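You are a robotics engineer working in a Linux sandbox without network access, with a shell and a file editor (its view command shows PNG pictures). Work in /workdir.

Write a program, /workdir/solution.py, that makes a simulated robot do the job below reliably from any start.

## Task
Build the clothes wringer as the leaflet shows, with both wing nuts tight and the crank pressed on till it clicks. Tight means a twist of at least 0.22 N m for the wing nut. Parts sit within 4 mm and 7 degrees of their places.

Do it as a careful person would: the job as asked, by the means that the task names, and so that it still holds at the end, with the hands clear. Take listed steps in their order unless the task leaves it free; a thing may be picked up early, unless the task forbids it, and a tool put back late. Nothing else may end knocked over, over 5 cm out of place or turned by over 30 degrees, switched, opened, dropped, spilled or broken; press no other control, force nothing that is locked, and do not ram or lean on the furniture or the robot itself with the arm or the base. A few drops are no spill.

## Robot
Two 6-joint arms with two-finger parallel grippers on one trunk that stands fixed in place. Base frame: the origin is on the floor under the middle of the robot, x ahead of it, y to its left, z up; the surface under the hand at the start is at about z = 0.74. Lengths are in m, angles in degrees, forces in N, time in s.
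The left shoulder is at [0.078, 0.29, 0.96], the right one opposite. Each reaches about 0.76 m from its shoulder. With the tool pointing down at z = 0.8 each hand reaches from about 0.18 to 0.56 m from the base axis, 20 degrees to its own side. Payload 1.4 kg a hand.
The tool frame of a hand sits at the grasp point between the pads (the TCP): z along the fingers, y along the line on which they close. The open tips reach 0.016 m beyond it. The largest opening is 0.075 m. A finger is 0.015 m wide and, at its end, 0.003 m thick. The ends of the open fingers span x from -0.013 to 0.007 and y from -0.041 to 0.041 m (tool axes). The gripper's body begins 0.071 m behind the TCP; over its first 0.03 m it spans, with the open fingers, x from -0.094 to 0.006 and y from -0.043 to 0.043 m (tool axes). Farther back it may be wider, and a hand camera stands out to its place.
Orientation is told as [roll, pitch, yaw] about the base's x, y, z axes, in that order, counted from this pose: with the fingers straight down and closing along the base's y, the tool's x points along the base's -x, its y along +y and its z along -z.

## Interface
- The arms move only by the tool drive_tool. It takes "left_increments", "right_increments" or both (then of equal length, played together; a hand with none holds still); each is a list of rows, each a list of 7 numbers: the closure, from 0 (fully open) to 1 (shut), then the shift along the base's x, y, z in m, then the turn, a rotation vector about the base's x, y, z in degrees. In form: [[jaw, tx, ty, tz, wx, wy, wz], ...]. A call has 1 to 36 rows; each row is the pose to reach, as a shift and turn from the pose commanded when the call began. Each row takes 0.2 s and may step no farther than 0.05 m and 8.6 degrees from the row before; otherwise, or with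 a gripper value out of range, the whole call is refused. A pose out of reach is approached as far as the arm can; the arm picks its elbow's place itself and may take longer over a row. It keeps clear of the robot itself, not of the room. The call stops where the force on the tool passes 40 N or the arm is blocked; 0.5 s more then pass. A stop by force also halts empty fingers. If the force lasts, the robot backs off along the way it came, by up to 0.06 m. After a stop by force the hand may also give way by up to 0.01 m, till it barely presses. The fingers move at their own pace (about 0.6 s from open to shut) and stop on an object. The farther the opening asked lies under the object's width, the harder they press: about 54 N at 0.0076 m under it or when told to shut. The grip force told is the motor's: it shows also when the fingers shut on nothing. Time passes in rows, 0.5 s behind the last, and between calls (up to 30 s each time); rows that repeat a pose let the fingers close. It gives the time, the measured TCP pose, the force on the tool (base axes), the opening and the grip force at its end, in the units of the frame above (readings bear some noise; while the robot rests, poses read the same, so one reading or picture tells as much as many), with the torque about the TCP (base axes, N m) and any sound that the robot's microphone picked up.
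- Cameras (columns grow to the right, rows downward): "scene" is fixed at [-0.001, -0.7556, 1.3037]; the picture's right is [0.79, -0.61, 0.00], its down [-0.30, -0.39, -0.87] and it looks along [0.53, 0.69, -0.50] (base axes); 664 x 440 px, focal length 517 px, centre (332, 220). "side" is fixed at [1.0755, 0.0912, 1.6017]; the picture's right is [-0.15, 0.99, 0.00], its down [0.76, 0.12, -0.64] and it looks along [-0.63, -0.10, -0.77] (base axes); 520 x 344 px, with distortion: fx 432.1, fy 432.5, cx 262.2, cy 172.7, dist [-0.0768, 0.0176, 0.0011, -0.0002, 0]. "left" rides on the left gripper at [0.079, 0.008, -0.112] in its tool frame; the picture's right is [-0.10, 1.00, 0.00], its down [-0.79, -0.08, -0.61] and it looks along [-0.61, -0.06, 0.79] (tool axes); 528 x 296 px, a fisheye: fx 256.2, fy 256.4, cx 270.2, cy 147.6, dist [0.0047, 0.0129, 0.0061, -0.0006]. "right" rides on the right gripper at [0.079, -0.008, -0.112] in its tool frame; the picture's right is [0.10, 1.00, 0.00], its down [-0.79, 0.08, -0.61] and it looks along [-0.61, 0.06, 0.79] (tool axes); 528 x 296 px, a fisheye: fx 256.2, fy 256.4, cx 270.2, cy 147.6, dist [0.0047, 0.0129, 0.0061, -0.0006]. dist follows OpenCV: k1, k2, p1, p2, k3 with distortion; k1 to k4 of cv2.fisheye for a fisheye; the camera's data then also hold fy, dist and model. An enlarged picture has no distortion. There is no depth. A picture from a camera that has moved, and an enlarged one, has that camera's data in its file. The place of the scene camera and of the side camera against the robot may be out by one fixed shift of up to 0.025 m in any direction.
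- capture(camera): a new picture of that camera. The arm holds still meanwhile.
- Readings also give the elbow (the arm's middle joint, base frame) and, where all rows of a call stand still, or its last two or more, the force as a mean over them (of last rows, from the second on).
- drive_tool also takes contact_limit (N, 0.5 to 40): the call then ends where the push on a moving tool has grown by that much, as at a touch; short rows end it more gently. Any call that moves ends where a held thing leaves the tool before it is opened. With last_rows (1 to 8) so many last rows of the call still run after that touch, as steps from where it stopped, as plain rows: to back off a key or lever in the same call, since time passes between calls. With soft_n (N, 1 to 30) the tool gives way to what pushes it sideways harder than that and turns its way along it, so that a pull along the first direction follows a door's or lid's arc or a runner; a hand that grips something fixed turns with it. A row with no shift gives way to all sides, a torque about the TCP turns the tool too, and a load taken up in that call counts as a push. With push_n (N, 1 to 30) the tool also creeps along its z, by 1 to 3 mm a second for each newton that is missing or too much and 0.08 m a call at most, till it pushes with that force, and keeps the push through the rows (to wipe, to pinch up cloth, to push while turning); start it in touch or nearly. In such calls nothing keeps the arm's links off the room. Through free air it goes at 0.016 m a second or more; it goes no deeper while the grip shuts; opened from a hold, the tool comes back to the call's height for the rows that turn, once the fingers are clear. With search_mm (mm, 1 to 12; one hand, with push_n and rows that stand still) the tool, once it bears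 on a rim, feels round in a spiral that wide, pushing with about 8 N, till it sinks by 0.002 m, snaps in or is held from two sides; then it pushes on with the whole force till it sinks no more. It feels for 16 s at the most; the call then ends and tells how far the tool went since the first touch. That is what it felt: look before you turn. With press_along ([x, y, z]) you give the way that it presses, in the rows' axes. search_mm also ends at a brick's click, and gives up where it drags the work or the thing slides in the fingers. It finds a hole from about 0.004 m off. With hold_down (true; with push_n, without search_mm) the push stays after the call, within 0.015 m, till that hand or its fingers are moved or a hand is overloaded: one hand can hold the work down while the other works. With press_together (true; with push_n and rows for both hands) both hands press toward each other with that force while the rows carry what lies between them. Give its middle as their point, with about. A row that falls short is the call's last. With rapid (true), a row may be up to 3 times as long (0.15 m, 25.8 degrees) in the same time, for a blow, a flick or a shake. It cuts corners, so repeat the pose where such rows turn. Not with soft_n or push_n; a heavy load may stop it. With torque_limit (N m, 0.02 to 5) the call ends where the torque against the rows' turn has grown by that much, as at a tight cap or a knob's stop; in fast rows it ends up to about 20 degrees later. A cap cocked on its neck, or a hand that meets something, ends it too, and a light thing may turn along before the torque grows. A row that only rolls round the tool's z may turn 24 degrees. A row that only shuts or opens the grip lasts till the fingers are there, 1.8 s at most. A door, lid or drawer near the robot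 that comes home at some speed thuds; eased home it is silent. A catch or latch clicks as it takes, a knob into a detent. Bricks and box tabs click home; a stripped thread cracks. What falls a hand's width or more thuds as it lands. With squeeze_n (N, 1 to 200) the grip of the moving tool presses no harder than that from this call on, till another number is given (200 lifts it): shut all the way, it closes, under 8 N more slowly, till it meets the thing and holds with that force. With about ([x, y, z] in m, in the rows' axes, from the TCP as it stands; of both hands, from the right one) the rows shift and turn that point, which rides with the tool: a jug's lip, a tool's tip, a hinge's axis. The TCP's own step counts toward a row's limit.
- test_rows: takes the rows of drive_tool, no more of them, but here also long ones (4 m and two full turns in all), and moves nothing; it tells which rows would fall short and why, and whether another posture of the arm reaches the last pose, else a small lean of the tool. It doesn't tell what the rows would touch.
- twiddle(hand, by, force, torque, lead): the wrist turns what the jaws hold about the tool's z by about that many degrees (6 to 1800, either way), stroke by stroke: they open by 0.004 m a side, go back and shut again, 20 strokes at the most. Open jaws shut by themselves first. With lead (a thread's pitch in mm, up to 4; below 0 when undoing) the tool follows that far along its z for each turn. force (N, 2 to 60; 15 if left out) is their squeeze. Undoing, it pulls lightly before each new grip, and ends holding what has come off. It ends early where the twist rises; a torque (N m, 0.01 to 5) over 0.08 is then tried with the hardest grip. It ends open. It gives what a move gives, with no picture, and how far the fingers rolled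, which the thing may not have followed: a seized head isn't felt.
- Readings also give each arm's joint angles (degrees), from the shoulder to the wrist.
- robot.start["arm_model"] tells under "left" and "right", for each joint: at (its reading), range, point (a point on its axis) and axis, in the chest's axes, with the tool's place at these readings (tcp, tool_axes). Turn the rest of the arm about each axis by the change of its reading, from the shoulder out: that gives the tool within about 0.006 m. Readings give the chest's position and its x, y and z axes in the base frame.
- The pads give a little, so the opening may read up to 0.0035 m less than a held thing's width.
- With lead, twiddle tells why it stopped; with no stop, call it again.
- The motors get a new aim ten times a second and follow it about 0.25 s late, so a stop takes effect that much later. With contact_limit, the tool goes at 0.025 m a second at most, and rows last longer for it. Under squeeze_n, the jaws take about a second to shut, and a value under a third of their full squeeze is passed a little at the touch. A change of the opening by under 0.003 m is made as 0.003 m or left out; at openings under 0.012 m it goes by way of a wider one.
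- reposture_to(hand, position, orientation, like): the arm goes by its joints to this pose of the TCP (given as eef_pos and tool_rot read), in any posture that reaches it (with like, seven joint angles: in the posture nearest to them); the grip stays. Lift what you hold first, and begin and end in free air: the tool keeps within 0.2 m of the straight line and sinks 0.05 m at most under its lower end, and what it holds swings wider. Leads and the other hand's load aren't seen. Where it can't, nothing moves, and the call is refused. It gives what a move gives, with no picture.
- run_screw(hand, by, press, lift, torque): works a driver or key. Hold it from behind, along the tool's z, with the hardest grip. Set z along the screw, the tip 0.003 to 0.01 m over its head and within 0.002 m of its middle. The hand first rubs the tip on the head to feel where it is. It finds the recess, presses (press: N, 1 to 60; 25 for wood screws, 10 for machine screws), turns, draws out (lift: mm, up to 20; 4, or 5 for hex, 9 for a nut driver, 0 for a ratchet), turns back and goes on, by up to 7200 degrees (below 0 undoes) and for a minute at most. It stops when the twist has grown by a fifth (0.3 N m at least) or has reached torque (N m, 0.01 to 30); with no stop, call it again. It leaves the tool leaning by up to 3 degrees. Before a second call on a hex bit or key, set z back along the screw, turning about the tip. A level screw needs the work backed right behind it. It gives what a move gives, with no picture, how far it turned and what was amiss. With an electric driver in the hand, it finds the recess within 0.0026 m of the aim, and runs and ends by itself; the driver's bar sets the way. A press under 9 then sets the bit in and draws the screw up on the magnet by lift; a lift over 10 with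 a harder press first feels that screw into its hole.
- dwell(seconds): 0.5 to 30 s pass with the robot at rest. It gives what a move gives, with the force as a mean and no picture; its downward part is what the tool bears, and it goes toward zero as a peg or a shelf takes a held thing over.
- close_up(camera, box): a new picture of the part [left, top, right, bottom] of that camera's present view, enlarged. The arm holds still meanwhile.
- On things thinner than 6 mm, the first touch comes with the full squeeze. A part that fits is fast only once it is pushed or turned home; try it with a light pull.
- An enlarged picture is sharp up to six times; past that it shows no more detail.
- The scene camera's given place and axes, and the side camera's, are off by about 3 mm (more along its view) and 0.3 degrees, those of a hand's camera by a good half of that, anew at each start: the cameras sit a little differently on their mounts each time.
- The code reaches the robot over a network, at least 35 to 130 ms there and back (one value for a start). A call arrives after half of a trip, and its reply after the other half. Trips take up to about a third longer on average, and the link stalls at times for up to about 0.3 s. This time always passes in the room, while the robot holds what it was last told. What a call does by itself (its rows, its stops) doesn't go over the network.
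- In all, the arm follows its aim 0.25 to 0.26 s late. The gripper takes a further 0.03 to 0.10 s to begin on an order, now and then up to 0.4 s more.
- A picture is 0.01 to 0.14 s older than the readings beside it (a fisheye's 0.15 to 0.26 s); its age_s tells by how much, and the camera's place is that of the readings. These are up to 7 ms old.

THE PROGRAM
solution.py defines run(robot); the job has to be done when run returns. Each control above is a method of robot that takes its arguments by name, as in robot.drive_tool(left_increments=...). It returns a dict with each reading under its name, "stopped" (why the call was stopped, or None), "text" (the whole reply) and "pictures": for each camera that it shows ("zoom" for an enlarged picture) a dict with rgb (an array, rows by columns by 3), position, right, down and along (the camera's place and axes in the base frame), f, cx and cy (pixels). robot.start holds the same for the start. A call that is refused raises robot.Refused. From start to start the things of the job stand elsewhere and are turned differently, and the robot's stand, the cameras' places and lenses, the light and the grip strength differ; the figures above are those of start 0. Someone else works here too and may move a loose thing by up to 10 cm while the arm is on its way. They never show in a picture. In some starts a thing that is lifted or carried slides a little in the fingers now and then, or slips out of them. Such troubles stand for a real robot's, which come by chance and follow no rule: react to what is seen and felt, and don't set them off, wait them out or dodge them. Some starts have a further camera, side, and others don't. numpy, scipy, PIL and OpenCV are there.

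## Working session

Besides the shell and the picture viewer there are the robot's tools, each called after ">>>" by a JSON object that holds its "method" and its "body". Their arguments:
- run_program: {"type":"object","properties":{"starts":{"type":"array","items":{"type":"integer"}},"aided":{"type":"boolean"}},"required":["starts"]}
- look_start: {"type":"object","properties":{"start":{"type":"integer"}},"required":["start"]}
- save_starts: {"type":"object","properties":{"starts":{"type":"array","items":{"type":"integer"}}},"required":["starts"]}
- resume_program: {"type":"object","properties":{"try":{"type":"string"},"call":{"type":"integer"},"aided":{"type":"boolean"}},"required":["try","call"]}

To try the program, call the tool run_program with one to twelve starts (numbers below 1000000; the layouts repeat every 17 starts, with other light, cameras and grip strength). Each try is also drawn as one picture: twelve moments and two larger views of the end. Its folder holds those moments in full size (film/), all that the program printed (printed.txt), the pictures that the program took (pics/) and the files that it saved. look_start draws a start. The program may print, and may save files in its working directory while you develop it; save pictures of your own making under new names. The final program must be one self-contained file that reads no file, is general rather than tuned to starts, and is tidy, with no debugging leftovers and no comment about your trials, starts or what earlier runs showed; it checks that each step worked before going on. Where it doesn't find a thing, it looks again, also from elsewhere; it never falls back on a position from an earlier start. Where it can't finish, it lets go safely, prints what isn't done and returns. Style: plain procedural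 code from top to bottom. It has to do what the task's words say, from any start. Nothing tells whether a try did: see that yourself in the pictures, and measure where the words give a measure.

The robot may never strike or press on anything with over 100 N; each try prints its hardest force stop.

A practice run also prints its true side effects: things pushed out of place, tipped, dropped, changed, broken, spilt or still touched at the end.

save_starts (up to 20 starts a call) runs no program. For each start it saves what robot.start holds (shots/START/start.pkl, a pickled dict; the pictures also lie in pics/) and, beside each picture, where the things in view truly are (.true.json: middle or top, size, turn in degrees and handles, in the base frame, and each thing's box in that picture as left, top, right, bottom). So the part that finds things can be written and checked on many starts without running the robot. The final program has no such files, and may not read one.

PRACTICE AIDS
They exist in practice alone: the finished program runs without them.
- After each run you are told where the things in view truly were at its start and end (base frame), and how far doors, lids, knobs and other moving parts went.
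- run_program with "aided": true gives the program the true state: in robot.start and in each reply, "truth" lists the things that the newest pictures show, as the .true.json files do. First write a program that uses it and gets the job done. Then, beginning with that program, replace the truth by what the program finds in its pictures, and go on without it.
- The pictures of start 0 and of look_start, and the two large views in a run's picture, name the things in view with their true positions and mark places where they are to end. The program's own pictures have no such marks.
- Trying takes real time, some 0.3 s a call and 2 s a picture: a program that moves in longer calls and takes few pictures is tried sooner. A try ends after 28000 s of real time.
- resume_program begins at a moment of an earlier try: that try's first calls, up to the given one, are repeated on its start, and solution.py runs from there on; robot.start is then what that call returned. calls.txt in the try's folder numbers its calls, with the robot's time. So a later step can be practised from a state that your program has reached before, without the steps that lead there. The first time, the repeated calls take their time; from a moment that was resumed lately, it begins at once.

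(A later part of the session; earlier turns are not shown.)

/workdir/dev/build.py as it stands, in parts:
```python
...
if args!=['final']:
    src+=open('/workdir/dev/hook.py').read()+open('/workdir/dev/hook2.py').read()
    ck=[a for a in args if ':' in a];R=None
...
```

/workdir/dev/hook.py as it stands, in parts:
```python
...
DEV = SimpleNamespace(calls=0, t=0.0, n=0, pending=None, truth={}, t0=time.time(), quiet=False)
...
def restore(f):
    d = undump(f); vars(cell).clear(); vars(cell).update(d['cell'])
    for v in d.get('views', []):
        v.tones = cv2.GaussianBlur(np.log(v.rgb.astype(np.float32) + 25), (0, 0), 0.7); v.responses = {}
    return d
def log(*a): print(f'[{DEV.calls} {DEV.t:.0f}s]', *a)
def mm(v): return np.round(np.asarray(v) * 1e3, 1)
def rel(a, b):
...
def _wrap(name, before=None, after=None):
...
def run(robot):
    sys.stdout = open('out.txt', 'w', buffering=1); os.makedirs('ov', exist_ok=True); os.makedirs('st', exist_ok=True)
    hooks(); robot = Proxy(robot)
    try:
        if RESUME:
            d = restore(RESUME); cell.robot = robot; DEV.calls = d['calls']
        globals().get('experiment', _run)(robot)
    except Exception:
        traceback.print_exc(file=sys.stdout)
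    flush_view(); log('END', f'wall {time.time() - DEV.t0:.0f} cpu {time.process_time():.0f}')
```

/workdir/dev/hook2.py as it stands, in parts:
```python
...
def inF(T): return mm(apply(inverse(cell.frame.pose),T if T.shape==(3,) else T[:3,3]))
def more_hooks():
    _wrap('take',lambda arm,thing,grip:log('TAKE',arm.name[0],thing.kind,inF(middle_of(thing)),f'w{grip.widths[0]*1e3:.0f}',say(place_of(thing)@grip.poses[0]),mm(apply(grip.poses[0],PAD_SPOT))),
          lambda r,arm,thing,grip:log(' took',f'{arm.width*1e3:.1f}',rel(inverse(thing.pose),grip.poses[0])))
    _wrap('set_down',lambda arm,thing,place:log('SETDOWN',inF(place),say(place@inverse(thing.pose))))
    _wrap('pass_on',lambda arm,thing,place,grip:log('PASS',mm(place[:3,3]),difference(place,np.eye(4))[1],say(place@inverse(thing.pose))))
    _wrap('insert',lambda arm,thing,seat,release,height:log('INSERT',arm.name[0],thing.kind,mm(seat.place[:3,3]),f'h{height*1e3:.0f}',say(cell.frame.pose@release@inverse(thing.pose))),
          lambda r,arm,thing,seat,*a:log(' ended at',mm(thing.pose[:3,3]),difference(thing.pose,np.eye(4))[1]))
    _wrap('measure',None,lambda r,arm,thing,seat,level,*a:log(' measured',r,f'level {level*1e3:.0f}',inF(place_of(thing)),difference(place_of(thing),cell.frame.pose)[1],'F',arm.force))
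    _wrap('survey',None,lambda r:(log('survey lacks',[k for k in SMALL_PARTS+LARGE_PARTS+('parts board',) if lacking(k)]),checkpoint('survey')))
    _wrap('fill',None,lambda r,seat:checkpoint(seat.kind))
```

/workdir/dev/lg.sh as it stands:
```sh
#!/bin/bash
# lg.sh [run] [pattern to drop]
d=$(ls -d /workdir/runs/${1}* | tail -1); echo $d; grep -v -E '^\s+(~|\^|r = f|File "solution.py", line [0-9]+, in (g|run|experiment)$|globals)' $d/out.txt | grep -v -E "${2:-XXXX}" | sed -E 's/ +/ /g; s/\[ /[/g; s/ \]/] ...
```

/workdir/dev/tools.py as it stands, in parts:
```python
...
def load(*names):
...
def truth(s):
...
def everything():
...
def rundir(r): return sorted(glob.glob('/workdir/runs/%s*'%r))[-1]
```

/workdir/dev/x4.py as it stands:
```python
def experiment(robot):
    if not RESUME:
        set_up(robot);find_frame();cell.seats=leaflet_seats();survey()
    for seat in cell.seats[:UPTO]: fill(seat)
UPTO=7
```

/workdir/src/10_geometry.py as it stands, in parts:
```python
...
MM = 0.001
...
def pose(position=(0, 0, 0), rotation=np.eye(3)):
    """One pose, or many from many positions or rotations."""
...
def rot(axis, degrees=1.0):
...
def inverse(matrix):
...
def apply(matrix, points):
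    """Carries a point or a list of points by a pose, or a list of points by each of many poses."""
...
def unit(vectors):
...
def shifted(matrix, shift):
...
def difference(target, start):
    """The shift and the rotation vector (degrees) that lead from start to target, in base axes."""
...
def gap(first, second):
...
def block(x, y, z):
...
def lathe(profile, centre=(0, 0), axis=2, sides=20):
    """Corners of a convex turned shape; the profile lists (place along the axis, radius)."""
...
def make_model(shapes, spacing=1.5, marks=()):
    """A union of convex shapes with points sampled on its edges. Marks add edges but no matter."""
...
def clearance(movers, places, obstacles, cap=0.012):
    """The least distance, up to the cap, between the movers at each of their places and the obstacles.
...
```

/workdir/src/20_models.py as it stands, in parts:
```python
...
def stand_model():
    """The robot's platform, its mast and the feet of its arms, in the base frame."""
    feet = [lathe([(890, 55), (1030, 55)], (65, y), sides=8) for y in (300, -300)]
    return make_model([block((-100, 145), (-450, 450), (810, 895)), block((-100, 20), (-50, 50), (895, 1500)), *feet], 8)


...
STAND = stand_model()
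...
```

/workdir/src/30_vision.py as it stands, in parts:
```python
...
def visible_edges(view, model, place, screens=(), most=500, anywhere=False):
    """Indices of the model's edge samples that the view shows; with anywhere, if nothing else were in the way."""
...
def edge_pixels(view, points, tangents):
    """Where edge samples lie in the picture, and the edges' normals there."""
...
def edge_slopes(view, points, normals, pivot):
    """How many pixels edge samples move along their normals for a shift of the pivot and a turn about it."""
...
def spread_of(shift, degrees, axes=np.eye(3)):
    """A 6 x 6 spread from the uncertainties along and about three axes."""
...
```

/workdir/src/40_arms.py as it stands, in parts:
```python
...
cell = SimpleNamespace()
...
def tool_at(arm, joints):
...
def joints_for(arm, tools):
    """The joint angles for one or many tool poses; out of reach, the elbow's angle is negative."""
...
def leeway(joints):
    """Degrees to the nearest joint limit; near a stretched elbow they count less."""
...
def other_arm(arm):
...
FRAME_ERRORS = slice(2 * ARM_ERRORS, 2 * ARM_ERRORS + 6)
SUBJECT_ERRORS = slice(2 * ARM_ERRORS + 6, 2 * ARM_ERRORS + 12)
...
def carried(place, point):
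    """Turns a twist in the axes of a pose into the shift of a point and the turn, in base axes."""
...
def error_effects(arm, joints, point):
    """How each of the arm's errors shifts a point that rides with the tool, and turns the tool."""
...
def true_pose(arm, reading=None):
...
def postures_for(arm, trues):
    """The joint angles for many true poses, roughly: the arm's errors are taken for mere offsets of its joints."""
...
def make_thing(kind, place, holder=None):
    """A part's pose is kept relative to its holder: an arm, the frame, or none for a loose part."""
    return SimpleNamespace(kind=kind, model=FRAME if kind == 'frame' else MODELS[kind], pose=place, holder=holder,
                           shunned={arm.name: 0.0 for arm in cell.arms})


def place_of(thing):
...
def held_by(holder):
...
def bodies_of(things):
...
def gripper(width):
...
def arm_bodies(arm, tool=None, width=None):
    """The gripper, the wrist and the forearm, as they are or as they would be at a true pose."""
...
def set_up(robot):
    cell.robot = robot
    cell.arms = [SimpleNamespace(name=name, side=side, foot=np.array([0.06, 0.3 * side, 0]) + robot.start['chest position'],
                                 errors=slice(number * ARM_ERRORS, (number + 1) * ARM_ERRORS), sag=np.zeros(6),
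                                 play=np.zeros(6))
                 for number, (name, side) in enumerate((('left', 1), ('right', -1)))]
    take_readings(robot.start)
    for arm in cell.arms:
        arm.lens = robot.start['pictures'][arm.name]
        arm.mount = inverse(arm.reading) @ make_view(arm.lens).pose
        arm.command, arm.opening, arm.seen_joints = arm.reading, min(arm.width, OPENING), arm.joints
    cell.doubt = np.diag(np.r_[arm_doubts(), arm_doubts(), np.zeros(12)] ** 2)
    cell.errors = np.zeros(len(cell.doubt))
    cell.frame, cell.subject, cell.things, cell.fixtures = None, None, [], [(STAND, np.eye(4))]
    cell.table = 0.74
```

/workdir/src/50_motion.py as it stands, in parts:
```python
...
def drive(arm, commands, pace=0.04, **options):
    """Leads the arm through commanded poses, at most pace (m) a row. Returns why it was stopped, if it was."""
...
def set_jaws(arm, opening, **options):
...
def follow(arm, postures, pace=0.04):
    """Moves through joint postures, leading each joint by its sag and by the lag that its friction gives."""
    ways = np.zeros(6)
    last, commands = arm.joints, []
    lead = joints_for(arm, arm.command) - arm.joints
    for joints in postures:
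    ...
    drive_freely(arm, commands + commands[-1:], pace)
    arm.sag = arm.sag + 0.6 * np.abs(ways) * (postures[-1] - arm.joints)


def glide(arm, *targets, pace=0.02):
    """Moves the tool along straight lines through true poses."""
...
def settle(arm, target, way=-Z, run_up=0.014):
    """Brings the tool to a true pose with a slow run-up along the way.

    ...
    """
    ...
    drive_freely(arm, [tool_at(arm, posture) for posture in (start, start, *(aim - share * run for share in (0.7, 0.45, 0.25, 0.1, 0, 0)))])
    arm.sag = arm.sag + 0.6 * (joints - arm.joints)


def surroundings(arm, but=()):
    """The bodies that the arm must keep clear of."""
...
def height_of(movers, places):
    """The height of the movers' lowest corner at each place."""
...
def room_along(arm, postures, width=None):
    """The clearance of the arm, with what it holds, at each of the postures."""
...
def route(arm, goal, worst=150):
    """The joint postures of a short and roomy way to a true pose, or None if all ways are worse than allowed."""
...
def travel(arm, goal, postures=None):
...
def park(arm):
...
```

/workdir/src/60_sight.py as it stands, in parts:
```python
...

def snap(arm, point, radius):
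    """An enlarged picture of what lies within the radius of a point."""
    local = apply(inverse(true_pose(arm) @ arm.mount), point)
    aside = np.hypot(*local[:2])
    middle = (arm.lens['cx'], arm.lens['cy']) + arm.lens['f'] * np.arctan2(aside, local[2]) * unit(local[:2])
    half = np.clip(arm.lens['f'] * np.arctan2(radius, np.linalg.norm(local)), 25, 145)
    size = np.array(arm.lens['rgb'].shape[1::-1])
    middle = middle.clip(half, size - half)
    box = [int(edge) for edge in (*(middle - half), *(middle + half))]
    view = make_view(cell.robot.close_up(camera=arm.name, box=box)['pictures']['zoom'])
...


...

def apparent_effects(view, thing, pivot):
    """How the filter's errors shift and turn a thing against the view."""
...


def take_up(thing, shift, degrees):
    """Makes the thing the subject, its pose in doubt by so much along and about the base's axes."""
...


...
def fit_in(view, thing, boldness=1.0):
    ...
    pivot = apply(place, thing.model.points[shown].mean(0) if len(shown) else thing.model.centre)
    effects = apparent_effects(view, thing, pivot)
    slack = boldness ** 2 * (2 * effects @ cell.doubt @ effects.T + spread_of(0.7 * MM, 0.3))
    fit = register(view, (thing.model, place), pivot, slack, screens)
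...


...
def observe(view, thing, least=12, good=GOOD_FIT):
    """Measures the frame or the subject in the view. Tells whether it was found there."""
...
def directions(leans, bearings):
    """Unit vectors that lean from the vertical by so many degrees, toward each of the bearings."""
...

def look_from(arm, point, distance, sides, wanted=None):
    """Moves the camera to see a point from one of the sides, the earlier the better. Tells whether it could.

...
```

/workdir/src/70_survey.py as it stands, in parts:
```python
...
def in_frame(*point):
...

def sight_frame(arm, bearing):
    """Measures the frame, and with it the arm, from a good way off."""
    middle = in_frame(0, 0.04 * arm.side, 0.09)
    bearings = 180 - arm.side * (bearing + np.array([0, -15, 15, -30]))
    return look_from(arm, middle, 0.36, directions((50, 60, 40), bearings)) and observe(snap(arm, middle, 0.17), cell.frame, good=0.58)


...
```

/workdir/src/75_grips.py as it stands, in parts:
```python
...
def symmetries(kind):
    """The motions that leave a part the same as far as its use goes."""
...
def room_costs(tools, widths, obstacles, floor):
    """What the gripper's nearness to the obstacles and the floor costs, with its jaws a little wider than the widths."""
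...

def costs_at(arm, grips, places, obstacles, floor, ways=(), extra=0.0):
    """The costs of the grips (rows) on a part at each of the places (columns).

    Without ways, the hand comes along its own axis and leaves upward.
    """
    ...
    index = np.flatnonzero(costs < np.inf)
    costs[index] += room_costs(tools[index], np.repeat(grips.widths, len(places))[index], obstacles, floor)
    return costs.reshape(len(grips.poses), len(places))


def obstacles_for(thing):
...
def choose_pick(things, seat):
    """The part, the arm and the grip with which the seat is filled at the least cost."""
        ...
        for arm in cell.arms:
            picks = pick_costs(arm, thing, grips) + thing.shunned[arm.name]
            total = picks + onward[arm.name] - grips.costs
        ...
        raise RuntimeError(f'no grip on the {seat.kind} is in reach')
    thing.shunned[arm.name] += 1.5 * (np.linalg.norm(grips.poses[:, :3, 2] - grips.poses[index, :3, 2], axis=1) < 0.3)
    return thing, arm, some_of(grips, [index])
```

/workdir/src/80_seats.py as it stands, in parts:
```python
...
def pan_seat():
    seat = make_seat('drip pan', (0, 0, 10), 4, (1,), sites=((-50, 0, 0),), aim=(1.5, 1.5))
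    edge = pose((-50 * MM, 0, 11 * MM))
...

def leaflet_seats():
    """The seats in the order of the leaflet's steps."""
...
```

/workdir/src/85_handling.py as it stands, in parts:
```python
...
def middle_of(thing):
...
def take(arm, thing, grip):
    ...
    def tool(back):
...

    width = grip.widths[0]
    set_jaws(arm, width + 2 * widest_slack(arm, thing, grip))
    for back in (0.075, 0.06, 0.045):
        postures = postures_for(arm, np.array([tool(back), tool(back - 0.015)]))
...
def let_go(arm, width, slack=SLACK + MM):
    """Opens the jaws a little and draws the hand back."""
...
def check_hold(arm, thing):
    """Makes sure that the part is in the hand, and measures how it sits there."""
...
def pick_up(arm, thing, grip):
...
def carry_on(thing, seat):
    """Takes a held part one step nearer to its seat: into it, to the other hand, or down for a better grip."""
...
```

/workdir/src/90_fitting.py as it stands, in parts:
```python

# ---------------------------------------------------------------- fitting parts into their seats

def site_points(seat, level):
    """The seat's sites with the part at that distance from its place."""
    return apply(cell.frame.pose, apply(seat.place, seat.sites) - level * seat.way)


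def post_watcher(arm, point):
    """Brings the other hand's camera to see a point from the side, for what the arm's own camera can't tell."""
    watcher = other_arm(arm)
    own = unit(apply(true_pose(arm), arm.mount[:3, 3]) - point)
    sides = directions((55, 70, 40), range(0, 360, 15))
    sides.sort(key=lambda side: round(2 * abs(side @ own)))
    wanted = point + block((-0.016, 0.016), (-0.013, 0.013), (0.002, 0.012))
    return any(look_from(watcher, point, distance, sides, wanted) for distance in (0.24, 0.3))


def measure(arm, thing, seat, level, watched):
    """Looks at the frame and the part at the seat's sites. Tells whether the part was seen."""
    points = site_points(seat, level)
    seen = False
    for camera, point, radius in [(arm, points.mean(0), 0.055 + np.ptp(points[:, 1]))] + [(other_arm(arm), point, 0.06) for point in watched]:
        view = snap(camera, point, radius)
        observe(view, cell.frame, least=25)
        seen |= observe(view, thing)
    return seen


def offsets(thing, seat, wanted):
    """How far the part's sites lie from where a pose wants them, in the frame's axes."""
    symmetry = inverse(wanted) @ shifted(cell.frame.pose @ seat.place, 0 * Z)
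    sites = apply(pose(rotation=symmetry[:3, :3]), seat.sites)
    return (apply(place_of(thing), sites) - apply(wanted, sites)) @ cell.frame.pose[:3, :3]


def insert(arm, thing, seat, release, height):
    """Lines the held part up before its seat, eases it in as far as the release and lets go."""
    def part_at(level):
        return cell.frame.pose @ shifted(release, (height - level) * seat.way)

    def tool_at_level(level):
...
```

>>> {"method": "run_program", "body": {"starts": [0]}}

```text
start 0: the program ran to its end; ended at 55 s after 274 calls; force stops 0; side effects: none; picture: runs/017_start0/film.png
truly, at the start (base frame, m): wringer frame middle [0.555, 0.01, 0.843], turned -90.0 degrees; drip pan middle [0.555, -0.227, 0.759], turned 0.0 degrees; bottom bearing middle [0.428, 0.01, 0.758], turned 2.0 degrees; tall bearing middle [0.423, 0.156, 0.77], turned -90.0 degrees; pinned bearing middle [0.423, 0.098, 0.764], turned -90.0 degrees; coil spring middle [0.357, 0.084, 0.763], turned -55.0 degrees; feed board middle [0.495, 0.385, 0.761], turned 0.0 degrees; bottom bearing middle [0.334, 0.04, 0.758], turned -77.0 degrees; tall bearing middle [0.401, -0.138, 0.77], turned -56.0 degrees; pinned bearing middle [0.423, -0.078, 0.764], turned -90.0 degrees; coil spring middle [0.321, -0.039, 0.755], turned 87.0 degrees; feed board middle [0.495, -0.418, 0.761], turned 0.0 degrees; grey roller middle [0.493, 0.226, 0.77], turned -90.0 degrees; cream roller middle [0.495, 0.306, 0.77], turned -90.0 degrees; red bridge middle [0.537, -0.35, 0.762], turned -1.0 degrees; wing nut middle [0.36, 0.151, 0.756], turned -177.0 degrees
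truly, at the end (base frame, m): wringer frame middle [0.555, 0.01, 0.843], turned -90.0 degrees; drip pan middle [0.555, -0.227, 0.759], turned 0.0 degrees; bottom bearing middle [0.428, 0.01, 0.758], turned 2.0 degrees; tall bearing middle [0.423, 0.156, 0.77], turned -90.0 degrees; pinned bearing middle [0.423, 0.098, 0.764], turned -90.0 degrees; coil spring middle [0.357, 0.084, 0.763], turned -55.0 degrees; feed board middle [0.495, 0.385, 0.761], turned 0.0 degrees; bottom bearing middle [0.334, 0.04, 0.758], turned -77.0 degrees; tall bearing middle [0.401, -0.138, 0.77], turned -56.0 degrees; pinned bearing middle [0.423, -0.078, 0.764], turned -90.0 degrees; coil spring middle [0.321, -0.039, 0.755], turned 87.0 degrees; feed board middle [0.495, -0.418, 0.761], turned 0.0 degrees; grey roller middle [0.493, 0.226, 0.77], turned -90.0 degrees; cream roller middle [0.495, 0.306, 0.77], turned -90.0 degrees; red bridge middle [0.537, -0.35, 0.762], turned -1.0 degrees; wing nut middle [0.36, 0.151, 0.756], turned -177.0 degrees
```

```bash
cd /workdir && dev/lg.sh | tail -5; cat > dev/t15.py <<'E'
import sys;sys.path.insert(0,'/workdir/dev')
from tools import *
g=everything();globals().update(g)
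d=rundir('017');restore(glob.glob(d+'/st/ck*')[0]);O=pickle.load(open(d+'/lim.pkl','rb'));L,R=cell.arms
from collections import Counter
print(Counter((o[0],o[1] and o[1][1]) for o in O))
names=['f','f','hand','cam','wrist','fore']
rows=[]
for o in O:
    if o[0]=='stand' and o[1] and 'body' in o[1][1]:
        B=arm_bodies(L,o[1][0],.075);c=[clearance([b],np.eye(4)[None],cell.fixtures[:1],.08)[0] for b in B[:5]];k=np.argmin(c)
        P=apply(B[k][1],B[k][0].corners);rows.append((round(c[k]*1e3),names[k],mm(P[P[:,0].argmin()]).round().tolist(),round(P[:,2].min()*1e3)))
for r in sorted(rows,key=lambda r:r[3]): print(*r,end=' | ')
print();rows=[]
for o in O:
    if o[0]=='arm' and o[1]:
        B=arm_bodies(L,o[1][0],.03);C=arm_bodies(R,o[3],.03);c=np.array([[clearance([b],np.eye(4)[None],[e],.06)[0] for e in C] for b in B]);i,j=np.unravel_index(c.argmin(),c.shape)
        rows.append(('-'.join(sorted([names[i],names[j]])),round(c.min()*1e3)))
for k in sorted({r[0] for r in rows}): print(k,sorted(r[1] for r in rows if r[0]==k))
E
python3 dev/t15.py
```

```text
/workdir/runs/017_start0
[274 49s] == CK x wall 74 cpu 6
[274 49s] END wall 74 cpu 6
Counter({('stand', "the arm would meet the robot's body"): 91, ('arm', 'the arm would meet the other arm'): 73, ('arm', None): 62, ('stand', None): 39})
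18 f [166.0, -54.0, 824.0] 738 | 13 cam [158.0, 0.0, 799.0] 790 | 9 cam [154.0, 58.0, 819.0] 798 | 18 f [163.0, 239.0, 868.0] 799 | 17 cam [163.0, 309.0, 812.0] 802 | -5 wrist [135.0, 61.0, 890.0] 803 | -1 f [137.0, 464.0, 888.0] 805 | -16 wrist [129.0, 115.0, 849.0] 805 | 14 f [160.0, -30.0, 893.0] 807 | -5 f [54.0, 465.0, 874.0] 807 | 18 cam [164.0, -92.0, 812.0] 807 | 1 f [145.0, 269.0, 907.0] 807 | 8 cam [153.0, 301.0, 827.0] 808 | -32 wrist [83.0, 196.0, 913.0] 810 | 17 cam [162.0, -24.0, 824.0] 810 | 0 f [145.0, -62.0, 887.0] 815 | 4 f [149.0, 355.0, 899.0] 816 | 0 f [145.0, 40.0, 887.0] 817 | 3 f [147.0, -14.0, 903.0] 819 | -36 wrist [81.0, 163.0, 915.0] 820 | 19 cam [164.0, 219.0, 835.0] 823 | 1 f [142.0, 349.0, 912.0] 824 | 4 f [147.0, 140.0, 906.0] 824 | 21 cam [166.0, 64.0, 862.0] 827 | -24 wrist [106.0, 28.0, 954.0] 827 | 14 cam [159.0, -37.0, 843.0] 831 | -11 wrist [112.0, 87.0, 928.0] 837 | 4 cam [56.0, 460.0, 856.0] 837 | -8 f [126.0, 405.0, 900.0] 837 | 14 cam [159.0, -32.0, 867.0] 838 | -18 wrist [112.0, 41.0, 973.0] 839 | 3 wrist [148.0, 45.0, 862.0] 839 | 8 cam [153.0, 251.0, 849.0] 840 | 2 cam [147.0, 123.0, 872.0] 842 | 19 cam [164.0, -19.0, 858.0] 843 | -16 wrist [99.0, 132.0, 950.0] 845 | 19 cam [164.0, -63.0, 859.0] 847 | 7 f [146.0, 372.0, 934.0] 848 | 1 cam [146.0, 350.0, 863.0] 850 | 2 cam [147.0, 446.0, 860.0] 851 | 6 cam [151.0, 345.0, 867.0] 852 | -1 wrist [107.0, 207.0, 984.0] 852 | -13 f [101.0, 443.0, 903.0] 856 | -3 f [116.0, 22.0, 930.0] 856 | -25 cam [95.0, 439.0, 864.0] 857 | 1 cam [146.0, 89.0, 868.0] 857 | -24 cam [115.0, 115.0, 872.0] 858 | -19 cam [114.0, 208.0, 883.0] 858 | 0 cam [74.0, 469.0, 868.0] 859 | 9 wrist [119.0, 349.0, 973.0] 860 | -32 cam [31.0, 418.0, 876.0] 860 | -34 cam [74.0, 36.0, 880.0] 861 | 19 hand [172.0, -37.0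, 883.0] 861 | -31 cam [90.0, 162.0, 879.0] 863 | -28 cam [108.0, 114.0, 869.0] 863 | 0 wrist [115.0, 144.0, 991.0] 864 | -10 wrist [98.0, 160.0, 980.0] 864 | 8 wrist [120.0, 199.0, 1003.0] 867 | 6 wrist [100.0, 205.0, 972.0] 869 | -24 cam [86.0, 394.0, 902.0] 871 | -20 cam [111.0, 144.0, 888.0] 872 | 14 hand [160.0, -19.0, 890.0] 872 | 1 wrist [110.0, 251.0, 992.0] 875 | -13 cam [103.0, 116.0, 892.0] 875 | -3 hand [115.0, 502.0, 910.0] 876 | -15 wrist [76.0, 368.0, 1003.0] 876 | -17 cam [67.0, 182.0, 890.0] 878 | -16 wrist [62.0, 197.0, 976.0] 879 | -13 cam [76.0, 391.0, 900.0] 882 | 3 wrist [133.0, 179.0, 1030.0] 884 | -9 cam [88.0, -160.0, 899.0] 886 | -5 cam [53.0, -103.0, 915.0] 890 | 13 wrist [146.0, 437.0, 910.0] 894 | -8 cam [82.0, 228.0, 916.0] 895 | 4 cam [136.0, 132.0, 915.0] 897 | 5 cam [124.0, 67.0, 920.0] 900 | 5 wrist [125.0, 172.0, 1044.0] 901 | 6 cam [105.0, -19.0, 921.0] 901 | -8 cam [104.0, 283.0, 919.0] 902 | 0 cam [114.0, 284.0, 922.0] 908 | 8 wrist [98.0, 248.0, 1071.0] 929 | -8 wrist [54.0, 345.0, 1060.0] 939 | -6 f [92.0, 221.0, 1011.0] 943 | -10 wrist [56.0, 261.0, 1083.0] 954 | -2 cam [85.0, 228.0, 1013.0] 976 | -15 wrist [19.0, 327.0, 1057.0] 994 | -22 wrist [8.0, 274.0, 1126.0] 999 | -26 wrist [-11.0, -70.0, 1051.0] 1007 | -14 wrist [-13.0, 361.0, 1113.0] 1016 | -40 wrist [-34.0, -112.0, 1050.0] 1041 | -38 wrist [-30.0, -101.0, 1226.0] 1079 | 
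cam-hand [-20, -15]
cam-wrist [-27, -19, -17, -15, -15, 15]
f-f [-5, 13]
f-hand [-27, -19, -19, -15, -13, -13, -13, -12, -11, -11, -11, -11, -11, -11, -11, -11, -11, -11, -11, -11, -11, -11, -11, -11, -11, -11, -11, -10, -9, -3, 0, 1, 4, 15]
f-wrist [-7, 3, 10, 23]
hand-hand [-25, -24, -21, -21, -19, -18, -15, -15, -15, -14, -14, -12, -11, -11, -11, -11, -11, -9, -8, 2]
hand-wrist [-14, -12, 1, 4, 7]
```

```bash
cd /workdir
python3 - <<'E'
p='src/20_models.py';s=open(p).read()
s=s.replace('''    """The robot's platform, its mast and the feet of its arms, in the base frame."""
    feet = [lathe([(890, 55), (1030, 55)], (65, y), sides=8) for y in (300, -300)]
    return make_model([block((-100, 145), (-450, 450), (810, 895)), block((-100, 20), (-50, 50), (895, 1500)), *feet], 8)''',
'''    """The robot's platform, its mast and the feet of its arms in the base frame, with the berth that the arms give them."""
    feet = [lathe([(865, 62), (1030, 58)], (65, y), sides=8) for y in (300, -300)]
    return make_model([block((-100, 168), (-470, 470), (770, 865)), block((-100, 10), (-50, 50), (865, 1500)), *feet], 8)''')
open(p,'w').write(s)

p='src/40_arms.py';s=open(p).read()
s=s.replace('''pose=place, holder=holder,
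                           shunned={arm.name: 0.0 for arm in cell.arms})''','''pose=place, holder=holder)''')
s=s.replace("play=np.zeros(6))","play=np.zeros(6), tried=[])")
open(p,'w').write(s)

p='src/50_motion.py';s=open(p).read()
s=s.replace('''    arm.sag = arm.sag + 0.6 * np.abs(ways) * (postures[-1] - arm.joints)
''','''    if gap(arm.reading, tool_at(arm, postures[-1]))[0] > 0.02:
        drive(arm, [arm.reading])
        raise RuntimeError(f'the {arm.name} arm fell short of its goal')
    arm.sag = arm.sag + 0.6 * np.abs(ways) * (postures[-1] - arm.joints).clip(-1, 1)
''').replace("arm.sag + 0.6 * (joints - arm.joints)","arm.sag + 0.6 * (joints - arm.joints).clip(-1, 1)")
open(p,'w').write(s)

p='src/75_grips.py';s=open(p).read()
s=s.replace('''    costs[index] += room_costs(tools[index], np.repeat(grips.widths, len(places))[index], obstacles, floor)
''','''    costs[index] += room_costs(tools[index], np.repeat(grips.widths, len(places))[index], obstacles, floor)
    for tried in arm.tried:
        costs[index] += 2 * (np.linalg.norm((tools[index] - tried)[:, :3] * (1, 1, 1, 15), axis=(1, 2)) < 0.6)
''')
s=s.replace(" + thing.shunned[arm.name]","")
s=s.replace("    thing.shunned[arm.name] += 1.5 * (np.linalg.norm(grips.poses[:, :3, 2] - grips.poses[index, :3, 2], axis=1) < 0.3)\n","")
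s=s.replace('''def costs_at(arm, grips, places, obstacles, floor, ways=(), extra=0.0):
    """The costs of the grips (rows) on a part at each of the places (columns).

    Without ways, the hand comes along its own axis and leaves upward.''','''def costs_at(arm, grips, places, obstacles, floor, ways=(), extra=0.0):
    """The costs of the grips (rows) on a part at each of the places (columns).

    Without ways, the hand comes along its own axis and leaves upward. Poses that were tried in vain cost more.''')
open(p,'w').write(s)

p='src/60_sight.py';s=open(p).read()
a=s.index('def apparent_effects');b=s.index('def take_up')
s=s[:a]+'''def effects_on(thing, pivot):
    """How the filter's errors shift a thing's point and turn the thing."""
    effects = np.zeros((6, len(cell.errors)))
    if cell.frame in (thing, thing.holder):
        effects[:, FRAME_ERRORS] = carried(cell.frame.pose, pivot)
    elif thing.holder is not None:
        effects[:, thing.holder.errors] = error_effects(thing.holder, thing.holder.joints, pivot)
    if thing is cell.subject:
        effects[:, SUBJECT_ERRORS] = carried(place_of(thing) @ pose(thing.model.centre), pivot)
    return effects


def doubt_against_frame(thing, pivot):
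    effects = effects_on(thing, pivot) - effects_on(cell.frame, pivot)
    return effects @ cell.doubt @ effects.T


'''+s[b:]
s=s.replace('''    effects = apparent_effects(view, thing, pivot)
''','''    effects = effects_on(thing, pivot)
    effects[:, view.arm.errors] -= error_effects(view.arm, joints_for(view.arm, view.reading), pivot)
''')
s=s.replace('''def snap(arm, point, radius):
    """An enlarged picture of what lies within the radius of a point."""
    local = apply(inverse(true_pose(arm) @ arm.mount), point)
    aside = np.hypot(*local[:2])
    middle = (arm.lens['cx'], arm.lens['cy']) + arm.lens['f'] * np.arctan2(aside, local[2]) * unit(local[:2])
    half = np.clip(arm.lens['f'] * np.arctan2(radius, np.linalg.norm(local)), 25, 145)
    size = np.array(arm.lens['rgb'].shape[1::-1])
    middle = middle.clip(half, size - half)
''','''def in_lens(arm, point):
    """Where the hand's fisheye shows a point, and whether that is within its picture."""
    local = apply(inverse(true_pose(arm) @ arm.mount), point)
    pixel = (arm.lens['cx'], arm.lens['cy']) + arm.lens['f'] * np.arctan2(np.hypot(*local[:2]), local[2]) * unit(local[:2])
    return pixel, ((pixel > 0) & (pixel < arm.lens['rgb'].shape[1::-1])).all()


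def snap(arm, point, radius):
    """An enlarged picture of what lies within the radius of a point."""
    distance = np.linalg.norm(point - apply(true_pose(arm), arm.mount[:3, 3]))
    half = np.clip(arm.lens['f'] * np.arctan2(radius, distance), 25, 145)
    middle = in_lens(arm, point)[0].clip(half, np.array(arm.lens['rgb'].shape[1::-1]) - half)
''')
a=s.index('def look_from')
s=s[:a]+'''def facing(side):
    """A rotation whose z axis points against the side."""
    return Rotation.align_vectors([-side], [Z])[0].as_matrix()


def look_from(arm, point, distance, sides, costs=None):
    """Moves the camera to see a point from one of the sides, the cheaper or else the earlier the better.

    Tells whether it could.
    """
    tools, merits = [], []
    for side, cost in zip(sides, np.linspace(0, 15, len(sides)) if costs is None else costs):
        for raised in (15, 5):
            tools += list(pose(point + distance * side, rot(side, np.arange(0, 360, 20)) @ facing(side) @ rot(X, -raised)))
            merits += [raised / 3 - cost] * 18
    tools = np.array(tools) @ inverse(arm.mount)
    joints = postures_for(arm, tools)
    merits += leeway(joints).clip(None, 12) - np.abs(joints - arm.joints).max(1) / 20 - np.abs(joints[:, 5]) / 15
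    movers = gripper(arm.width) + [(thing.model, thing.pose) for thing in held_by(arm)]
    usable = np.flatnonzero((leeway(joints) > 2) & (height_of(movers, tools) > cell.table + 0.03))
    usable = usable[clearance(movers, tools[usable], surroundings(arm), 0.025) > 0.02]
    for index in usable[np.argsort(-merits[usable])][:12]:
        postures = route(arm, tools[index]) if room_along(arm, joints[[index]])[0] > 0.018 else None
        if postures is not None:
            travel(arm, tools[index], postures)
            return True
    return False


def blur_from(eye, point, thing, screens):
    """The 6 x 6 spread that a close picture of a point, taken from the eye, would leave in a thing's pose."""
    view = SimpleNamespace(pose=pose(eye, facing(unit(eye - point))), f=264 / 0.06 * np.linalg.norm(eye - point), cx=264, cy=264,
                           rgb=np.empty((528, 528, 0)), screens=screens)
    place, information = place_of(thing), inverse(spread_of(0.02, 10))
    index = visible_edges(view, thing.model, place, bodies_of(other for other in cell.things if other is not thing), most=150)
    if len(index):
        points = apply(place, thing.model.points[index])
        slopes = edge_slopes(view, points, edge_pixels(view, points, thing.model.tangents[index] @ place[:3, :3].T)[1], point)
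        information += slopes.T @ slopes / 20
    return inverse(information)
'''
open(p,'w').write(s)

p='src/70_survey.py';s=open(p).read()
s=s.replace('''def sight_frame(arm, bearing):
    """Measures the frame, and with it the arm, from a good way off."""
    middle = in_frame(0, 0.04 * arm.side, 0.09)
    bearings = 180 - arm.side * (bearing + np.array([0, -15, 15, -30]))
    return look_from(arm, middle, 0.36, directions((50, 60, 40), bearings)) and observe(snap(arm, middle, 0.17), cell.frame, good=0.58)
''','''def sight_frame(arm, bearing, leans=(50, 60, 40)):
    """Measures the frame, and with it the arm, from a good way off."""
    middle = in_frame(0, 0.04 * arm.side, 0.09)
    bearings = 180 - arm.side * (bearing + np.array([0, -15, 15, -30]))
    return look_from(arm, middle, 0.36, directions(leans, bearings)) and observe(snap(arm, middle, 0.17), cell.frame, good=0.58)
''')
open(p,'w').write(s)

p='src/80_seats.py';s=open(p).read()
s=s.replace("sites=((-50, 0, 0),), aim=(1.5, 1.5)","sites=((-50, 95, 0), (-50, -95, 0)), aim=(1.8, 1.8)")
open(p,'w').write(s)

open('src/90_fitting.py','w').write('''

# ---------------------------------------------------------------- fitting parts into their seats

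def site_points(seat, level):
    """The seat's sites with the part at that distance from its place."""
    return apply(cell.frame.pose, apply(seat.place, seat.sites) - level * seat.way)


def across(seat, vectors):
    """The two components, in the frame's axes, that lie across the seat's way."""
    return np.delete(vectors, np.abs(seat.way).argmax(), axis=-1)


def vagueness(seat, spread):
    """How large a spread of a site's place is against the seat's aim."""
    axes = cell.frame.pose[:3, :3]
    return (np.sqrt(across(seat, np.diag(axes.T @ spread[:3, :3] @ axes))) / seat.aim).max()


def post_watcher(arm, thing, seat, level):
    """Brings the other hand's camera to where it tells most of how the part lies to its seat. Tells whether it could."""
    watcher, points, screens = other_arm(arm), site_points(seat, level), arm_bodies(arm)
    sides = directions((40, 60, 78), 180 - watcher.side * np.arange(-60, 121, 15))
    for distance in np.array([0.22, 0.29]) + 0.4 * np.ptp(points[:, 1]):
        costs = np.zeros(len(sides))
        for point in points:
            belief = inverse(doubt_against_frame(thing, point) + spread_of(0.7 * MM, 0.3))
            for number, side in enumerate(sides):
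                blur = sum(blur_from(points.mean(0) + distance * side, point, body, screens) for body in (cell.frame, thing))
                costs[number] += 25 * np.log(vagueness(seat, inverse(belief + inverse(blur)))) / len(points)
        if look_from(watcher, points.mean(0), distance, sides, costs):
            return True
    return False


def measure(cameras, thing, seat, level, radius=0.06):
    """Looks at the frame and the part at the seat's sites. Tells whether the part was seen."""
    points = site_points(seat, level)
    seen = False
    for camera in cameras:
        shown = [point for point in points if in_lens(camera, point)[1]]
        for point, reach in [(point, radius) for point in shown] if shown and radius < 0.1 else [(points.mean(0), 0.2)]:
            view = snap(camera, point, reach)
            observe(view, cell.frame, least=25)
            seen |= observe(view, thing)
    return seen


def offsets(thing, seat, wanted):
    """How far the part's sites lie from where a pose wants them, in the frame's axes."""
    symmetry = min(symmetries(thing.kind), key=lambda symmetry: gap(cell.frame.pose @ seat.place @ symmetry, wanted)[1])
    sites = apply(inverse(symmetry), seat.sites)
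    return (apply(place_of(thing), sites) - apply(wanted, sites)) @ cell.frame.pose[:3, :3]


def insert(arm, thing, seat, release, height):
    """Lines the held part up before its seat, eases it in as far as the release and lets go."""
    def part_at(level):
        return cell.frame.pose @ shifted(release, (height - level) * seat.way)

    def tool_at_level(level):
        return part_at(level) @ inverse(thing.pose)

    def level_now():
        return height - offsets(thing, seat, part_at(height)).mean(0) @ seat.way

    park(other_arm(arm))
    hover = seat.mouth + 4 * MM
    way = cell.frame.pose[:3, :3] @ seat.way
    arm.tried.append(tool_at_level(height))
    travel(arm, tool_at_level(hover + 0.014))
    check_hold(arm, thing)
    measure([arm], thing, seat, hover + 0.014)
    cameras = [other_arm(arm)] * post_watcher(arm, thing, seat, hover + 0.014) + [arm]
    measure(cameras[:-1], thing, seat, hover + 0.014, 0.2)
    measure(cameras[:-1], thing, seat, hover + 0.014)
    for _ in range(6):
        settle(arm, tool_at_level(hover), way)
        measure(cameras, thing, seat, hover)
        if (np.abs(across(seat, offsets(thing, seat, part_at(hover)))) < seat.aim).all():
            break
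    entered = max(height, seat.mouth - 0.01)
    drive(arm, [shifted(arm.command, (level_now() - entered) * way)] * 3, 0.002)
    if level_now() > entered + 4 * MM:
        measure(cameras, thing, seat, entered)
        drive(arm, [arm.command] * 3, push_n=6, search_mm=4, press_along=way.tolist())
        arm.command = arm.reading
    measure(cameras, thing, seat, entered)
    glide(arm, tool_at_level(height), pace=0.006)
    thing.pose = min(seat.place @ symmetries(thing.kind), key=lambda place: gap(place, release)[1])
    thing.holder = cell.frame
    seat.part = thing
    let_go(arm, thing.width)
    take_up(thing, 2 * MM, 2)
    measure(cameras, thing, seat, 0)


def fill(seat):
    for arm in cell.arms:
        arm.tried = []
    while seat.part is None:
        held = [thing for arm in cell.arms for thing in held_by(arm)]
        if held:
            carry_on(held[0], seat)
        else:
            thing, arm, grip = choose_pick([thing for thing in held_by(None) if thing.kind == seat.kind], seat)
            pick_up(arm, thing, grip)
''')
p='src/85_handling.py';s=open(p).read()
s=s.replace('''    width = grip.widths[0]
    set_jaws(arm, width + 2''','''    width = grip.widths[0]
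    arm.tried.append(tool(0))
    set_jaws(arm, width + 2''')
open(p,'w').write(s)

p='dev/hook2.py';s=open(p).read()
s=s.replace('''    _wrap('measure',None,lambda r,arm,thing,seat,level,*a:log(' measured',r,f'level {level*1e3:.0f}',inF(place_of(thing)),difference(place_of(thing),cell.frame.pose)[1],'F',arm.force))
''','''    _wrap('measure',None,lambda r,cams,thing,seat,level,*a:cams and log(' M',''.join(c.name[0] for c in cams),'' if r else 'UNSEEN',f'L{level*1e3:.0f}',mm(apply(inverse(cell.frame.pose@seat.place),place_of(thing)@np.eye(4)[3][:4].clip(0,1)[:, None].T[0]).ravel()[:3]) if 0 else inF(place_of(thing)),tilt_of(thing,seat),'v',[round(vagueness(seat,doubt_against_frame(thing,p)),1) for p in site_points(seat,level)],vs_truth(thing),'F',np.round(thing.holder.force) if thing.holder in cell.arms else ''))
''').replace('''mm(apply(inverse(cell.frame.pose@seat.place),place_of(thing)@np.eye(4)[3][:4].clip(0,1)[:, None].T[0]).ravel()[:3]) if 0 else ''','')
s=s.replace("def more_hooks","""def tilt_of(thing,seat):
    return np.round(min((difference(inverse(cell.frame.pose)@place_of(thing),seat.place@y)[1] for y in symmetries(thing.kind)),key=np.linalg.norm),1)
def vs_truth(thing):
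    T=DEV.truth if isinstance(DEV.truth,list) else DEV.truth.get('things',[])
    C=[np.array(t['centre']) for t in T if t['name'].split()[-1]==thing.kind.split()[-1]];F=[np.array(t['centre']) for t in T if 'frame' in t['name']]
    if F: DEV.F=F[0]
    if not C or not hasattr(DEV,'F'): return ''
    m=middle_of(thing)-middle_of(cell.frame)+DEV.F;return 'err'+str(mm(min((m-c for c in C),key=np.linalg.norm)))
def more_hooks""")
s=s.replace("f'{arm.width*1e3:.1f}',rel(","f'{arm.width*1e3:.1f}',vs_truth(thing),rel(")
open(p,'w').write(s)
p='dev/hook.py';s=open(p).read()
s=s.replace("    for v in d.get('views', []):","    for a in cell.arms: vars(a).setdefault('tried', [])\n    for v in d.get('views', []):")
s=s.replace("cell.robot = robot; DEV.calls","cell.robot = robot; fresh_seats(); DEV.calls")
s=s.replace("def log(*a)","def fresh_seats():\n    old = cell.seats; cell.seats = leaflet_seats()\n    for a, b in zip(old, cell.seats): b.part = a.part\ndef log(*a)")
open(p,'w').write(s)
E
time python3 dev/fake.py 0 0 4 | cut -c1-150 | grep -v ' M ' ; python3 dev/build.py x4.py 012:39
```

```text
[1 3s] TAKE r drip pan [  -1.  -237.    18.7] w1 tilt20 yaw2 [49.6 60.  16. ]
[8 13s]  took 0.8  [ 0.  0. -0.] [-0.  0.  0.]
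[10 15s] INSERT r drip pan [ 0.  0. 10.] h1 tilt20 yaw90
[35 43s]  ended at [ 0.  0. 10.] [  0.   0. 180.]
[35 43s] == drip pan cpu 5
[36 49s] TAKE l bottom bearing [-128.     2.7   15. ] w27 tilt32 yaw-84 [11.  0. 18.]
[43 59s]  took 27.0  [ 0. -0. -0.] [0. 0. 0.]
[45 61s] INSERT l bottom bearing [  0. 126.  67.] h60 tilt30 yaw0
[62 86s]  ended at [  0. 126.  67.] [  0.   0. 180.]
[62 86s] == bottom bearing cpu 9
[63 90s] TAKE r bottom bearing [-224.5   30.4   17.7] w27 tilt40 yaw13 [11.  0. 18.]
[70 101s]  took 27.0  [ 0.  0. -0.] [ 0. -0.  0.]
[72 103s] INSERT r bottom bearing [   0. -126.   67.] h60 tilt40 yaw0
[89 127s]  ended at [   0. -126.   67.] [0. 0. 0.]
[89 127s] == bottom bearing cpu 11
[90 132s] TAKE l grey roller [-63.2 218.4  27.7] w44 tilt0 yaw-177 [  0. -25.  -4.]
[97 143s]  took 44.0  [-0.  -0.1 -0. ] [0. 0. 0.]
[99 145s] INSERT l grey roller [ 0.   0.  86.3] h1 tilt75 yaw0
[116 173s]  ended at [ 0.   0.  86.3] [  0. -75.   0.]
[116 173s] == grey roller cpu 17
/workdir/runs/012_start0/st/ck0039.pkl
real	0m15.379s
user	0m16.524s
sys	0m0.194s
```

>>> {"method": "resume_program", "body": {"try": "012_start0", "call": 39, "aided": true}}

```text
start 0: the program ran to its end; ended at 220 s after 89 calls; force stops 0; side effects: wr low0 is still touched; picture: runs/018_start0/film.png
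truly, at the start (base frame, m): wringer frame middle [0.555, 0.01, 0.843], turned -90.0 degrees; drip pan middle [0.555, -0.227, 0.759], turned 0.0 degrees; bottom bearing middle [0.428, 0.01, 0.758], turned 2.0 degrees; tall bearing middle [0.423, 0.156, 0.77], turned -90.0 degrees; pinned bearing middle [0.423, 0.098, 0.764], turned -90.0 degrees; coil spring middle [0.357, 0.084, 0.763], turned -55.0 degrees; feed board middle [0.495, 0.385, 0.761], turned 0.0 degrees; bottom bearing middle [0.334, 0.04, 0.758], turned -77.0 degrees; tall bearing middle [0.401, -0.138, 0.77], turned -56.0 degrees; pinned bearing middle [0.423, -0.078, 0.764], turned -90.0 degrees; coil spring middle [0.321, -0.039, 0.755], turned 87.0 degrees; feed board middle [0.495, -0.418, 0.761], turned 0.0 degrees; grey roller middle [0.493, 0.226, 0.77], turned -90.0 degrees; cream roller middle [0.495, 0.306, 0.77], turned -90.0 degrees; red bridge middle [0.537, -0.35, 0.762], turned -1.0 degrees; wing nut middle [0.36, 0.151, 0.756], turned -177.0 degrees
truly, at the end (base frame, m): wringer frame middle [0.555, 0.01, 0.843], turned -90.0 degrees; drip pan middle [0.549, 0.025, 0.769], turned 91.0 degrees; bottom bearing middle [0.554, 0.135, 0.924], turned 90.0 degrees; tall bearing middle [0.423, 0.156, 0.77], turned -90.0 degrees; pinned bearing middle [0.423, 0.098, 0.764], turned -90.0 degrees; coil spring middle [0.357, 0.084, 0.763], turned -55.0 degrees; feed board middle [0.495, 0.385, 0.761], turned 0.0 degrees; bottom bearing middle [0.334, 0.04, 0.758], turned -77.0 degrees; tall bearing middle [0.401, -0.138, 0.77], turned -56.0 degrees; pinned bearing middle [0.423, -0.078, 0.764], turned -90.0 degrees; coil spring middle [0.321, -0.039, 0.755], turned 87.0 degrees;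 feed board middle [0.495, -0.418, 0.761], turned 0.0 degrees; grey roller middle [0.493, 0.226, 0.77], turned -90.0 degrees; cream roller middle [0.495, 0.306, 0.77], turned -90.0 degrees; red bridge middle [0.537, -0.35, 0.762], turned -2.0 degrees; wing nut middle [0.358, 0.151, 0.755], turned -177.0 degrees
```

```bash
cd /workdir && dev/lg.sh "" " fit " | cut -c1-150
```

```text
/workdir/runs/018_start0
[40 98s] TAKE r drip pan [-1. -237. 18.7] w1 tilt20 yaw2 [49.6 60. 16.]
[48 109s] took 2.5 err[0.4 -0.3 -0.5] [0. -0.1 -0.1] [0.1 0. 0.]
[50 111s] INSERT r drip pan [0. 0. 10.] h1 tilt20 yaw90
[54 120s] M r L22 [-4.5 2.1 8.4] [6.2 3.2 0.1] v [np.float64(1.0), np.float64(1.0)] err[-2.9 3.8 -21.5] F [-4. -1. -1.]
[56 128s] M l L22 [-4.9 1.1 8.5] [5.6 2.8 0.5] v [np.float64(0.4), np.float64(0.4)] err[-3.3 2.8 -21.5] F [-4. -2. -1.]
[58 128s] M l L22 [-6.4 -0.8 8.8] [4.5 3.6 1.] v [np.float64(0.3), np.float64(0.3)] err[-4.7 1.2 -21.1] F [-4. -2. -1.]
[59 132s] settle r [-4.1 -1.2 -6.8] [-0.3 1.1 0.1]
[63 132s] M lr L8 [-5.5 -13.1 11.1] [-2.2 2.1 -4.1] v [np.float64(1.3), np.float64(0.6)] err[-3.9 -7.5 -18.9] F [5. 2. -2.]
[64 136s] settle r [0.4 -0.4 3.5] [-0.2 -0.1 -0.]
[67 136s] M lr L8 [-2.4 -4.6 11.9] [-1.7 0.5 0.4] v [np.float64(0.5), np.float64(0.5)] err[-5.9 -11.3 -30.1] F [-0. -0. -0.]
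[68 140s] settle r [-2.2 -0.6 -4.7] [-0.4 0.7 0.1]
[71 140s] M lr L8 [9.8 2.8 20.6] [-1.5 -1.3 1.8] v [np.float64(0.9), np.float64(0.9)] err[8.2 -6.9 -20.6] F [0. 0. -1.]
[72 144s] settle r [1.7 -1. 3.7] [-0.1 -0.2 -0.3]
[75 144s] M lr L8 [-1.3 -2.1 15.] [-2.3 -0.7 -0.3] v [np.float64(0.6), np.float64(0.5)] err[4.5 -5.6 -26.9] F [0. -0. -1.]
[76 148s] settle r [-0.1 0.6 0.9] [0.1 -0.2 0.1]
[79 148s] M lr L8 [6.2 -1.9 19.5] [-0.4 -0.9 -0.] v [np.float64(0.6), np.float64(0.4)] err[10.3 -7.8 -26.] F [0. -0. 0.]
[80 152s] settle r [1.2 -1.6 -0.6] [-0.2 0.1 0.1]
[83 152s] M lr L8 [4.8 -8.7 20.] [-1.5 -0.6 -0.9] v [np.float64(0.5), np.float64(0.4)] err[14.2 -13.3 -23.2] F [-1. -0. 0.]
[87 156s] M lr L1 [0.9 -21.2 8.7] [-1.3 1.9 -3.8] v [np.float64(0.8), np.float64(0.8)] err[17. -26.6 -29.] F [0. 1. -1.]
[93 162s] M lr L0 [-7.9 2.5 2.8] [1.7 6.2 0.2] v [np.float64(0.7), np.float64(0.7)] err[5.2 -8.9 -15.2] F 
[93 162s] ended at [-7.9 2.5 2.8] [-9.76 2.69 -179.56]
[93 162s] == CK drip pan wall 111 cpu 21
[95 173s] TAKE l bottom bearing [-131.1 -18.3 1.3] w27 tilt32 yaw-84 [11. 0. 18.]
[103 183s] took 26.4 err[1.7 -17.7 -23.4] [-0.4 -0. -0.4] [0. -0.1 0.]
[105 185s] INSERT l bottom bearing [0. 126. 67.] h60 tilt35 yaw5
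[108 191s] M l L135 [-0. 135.4 201.5] [3.2 7. 1.1] v [np.float64(0.9)] err[-1.5 -1.3 -29.3] F [0. -2. 1.]
[110 199s] M r L135 [-6.6 137.5 209.3] [3. 7.8 0.1] v [np.float64(1.0)] err[-11.3 -0.1 -22.2] F [-1. 0. 1.]
[111 199s] M r L135 [-5.4 139.2 222.8] [3. 6. -1.5] v [np.float64(1.3)] err[-13.8 2.8 -10.4] F [-1. 0. 1.]
[112 203s] settle l [-0.2 0.1 -0.1] [0.1 0. -0.2]
[114 203s] M rl L121 [-1.2 123.3 183.3] [-0.3 1.1 -0.3] v [np.float64(0.8)] err[-17.9 -0.1 -16.6] F [0. -0. 1.]
[115 206s] settle l [0.1 0.4 1.9] [-0.1 -0.1 0.1]
[117 206s] M rl L121 [1.8 126.1 190.] [-0.2 0.1 0.2] v [np.float64(0.6)] err[-16.4 -0.3 -16.5] F [2. -1. 1.]
[118 209s] settle l [1.1 -0.6 0.8] [-0.1 -0. 0.2]
[120 209s] M rl L121 [1.7 125.6 188.9] [-0.1 0.1 0.3] v [np.float64(0.6)] err[-16.3 -0.9 -15.5] F [0. -1. 1.]
[121 212s] settle l [0.3 -0.4 -1.7] [0.2 0.1 0.1]
[123 212s] M rl L121 [0.2 125.7 185.4] [0.2 -0.1 0.1] v [np.float64(0.5)] err[-16.4 -1. -17.1] F [-0. -1. 1.]
[126 215s] M rl L107 [0.5 125.6 178.9] [-0.4 -0.3 0.] v [np.float64(0.6)] err[-16.3 -1. -15.5] F [-0. 0. 1.]
Traceback (most recent call last):
RuntimeError: the left arm fell short of its goal
[128 220s] END wall 192 cpu 31
```

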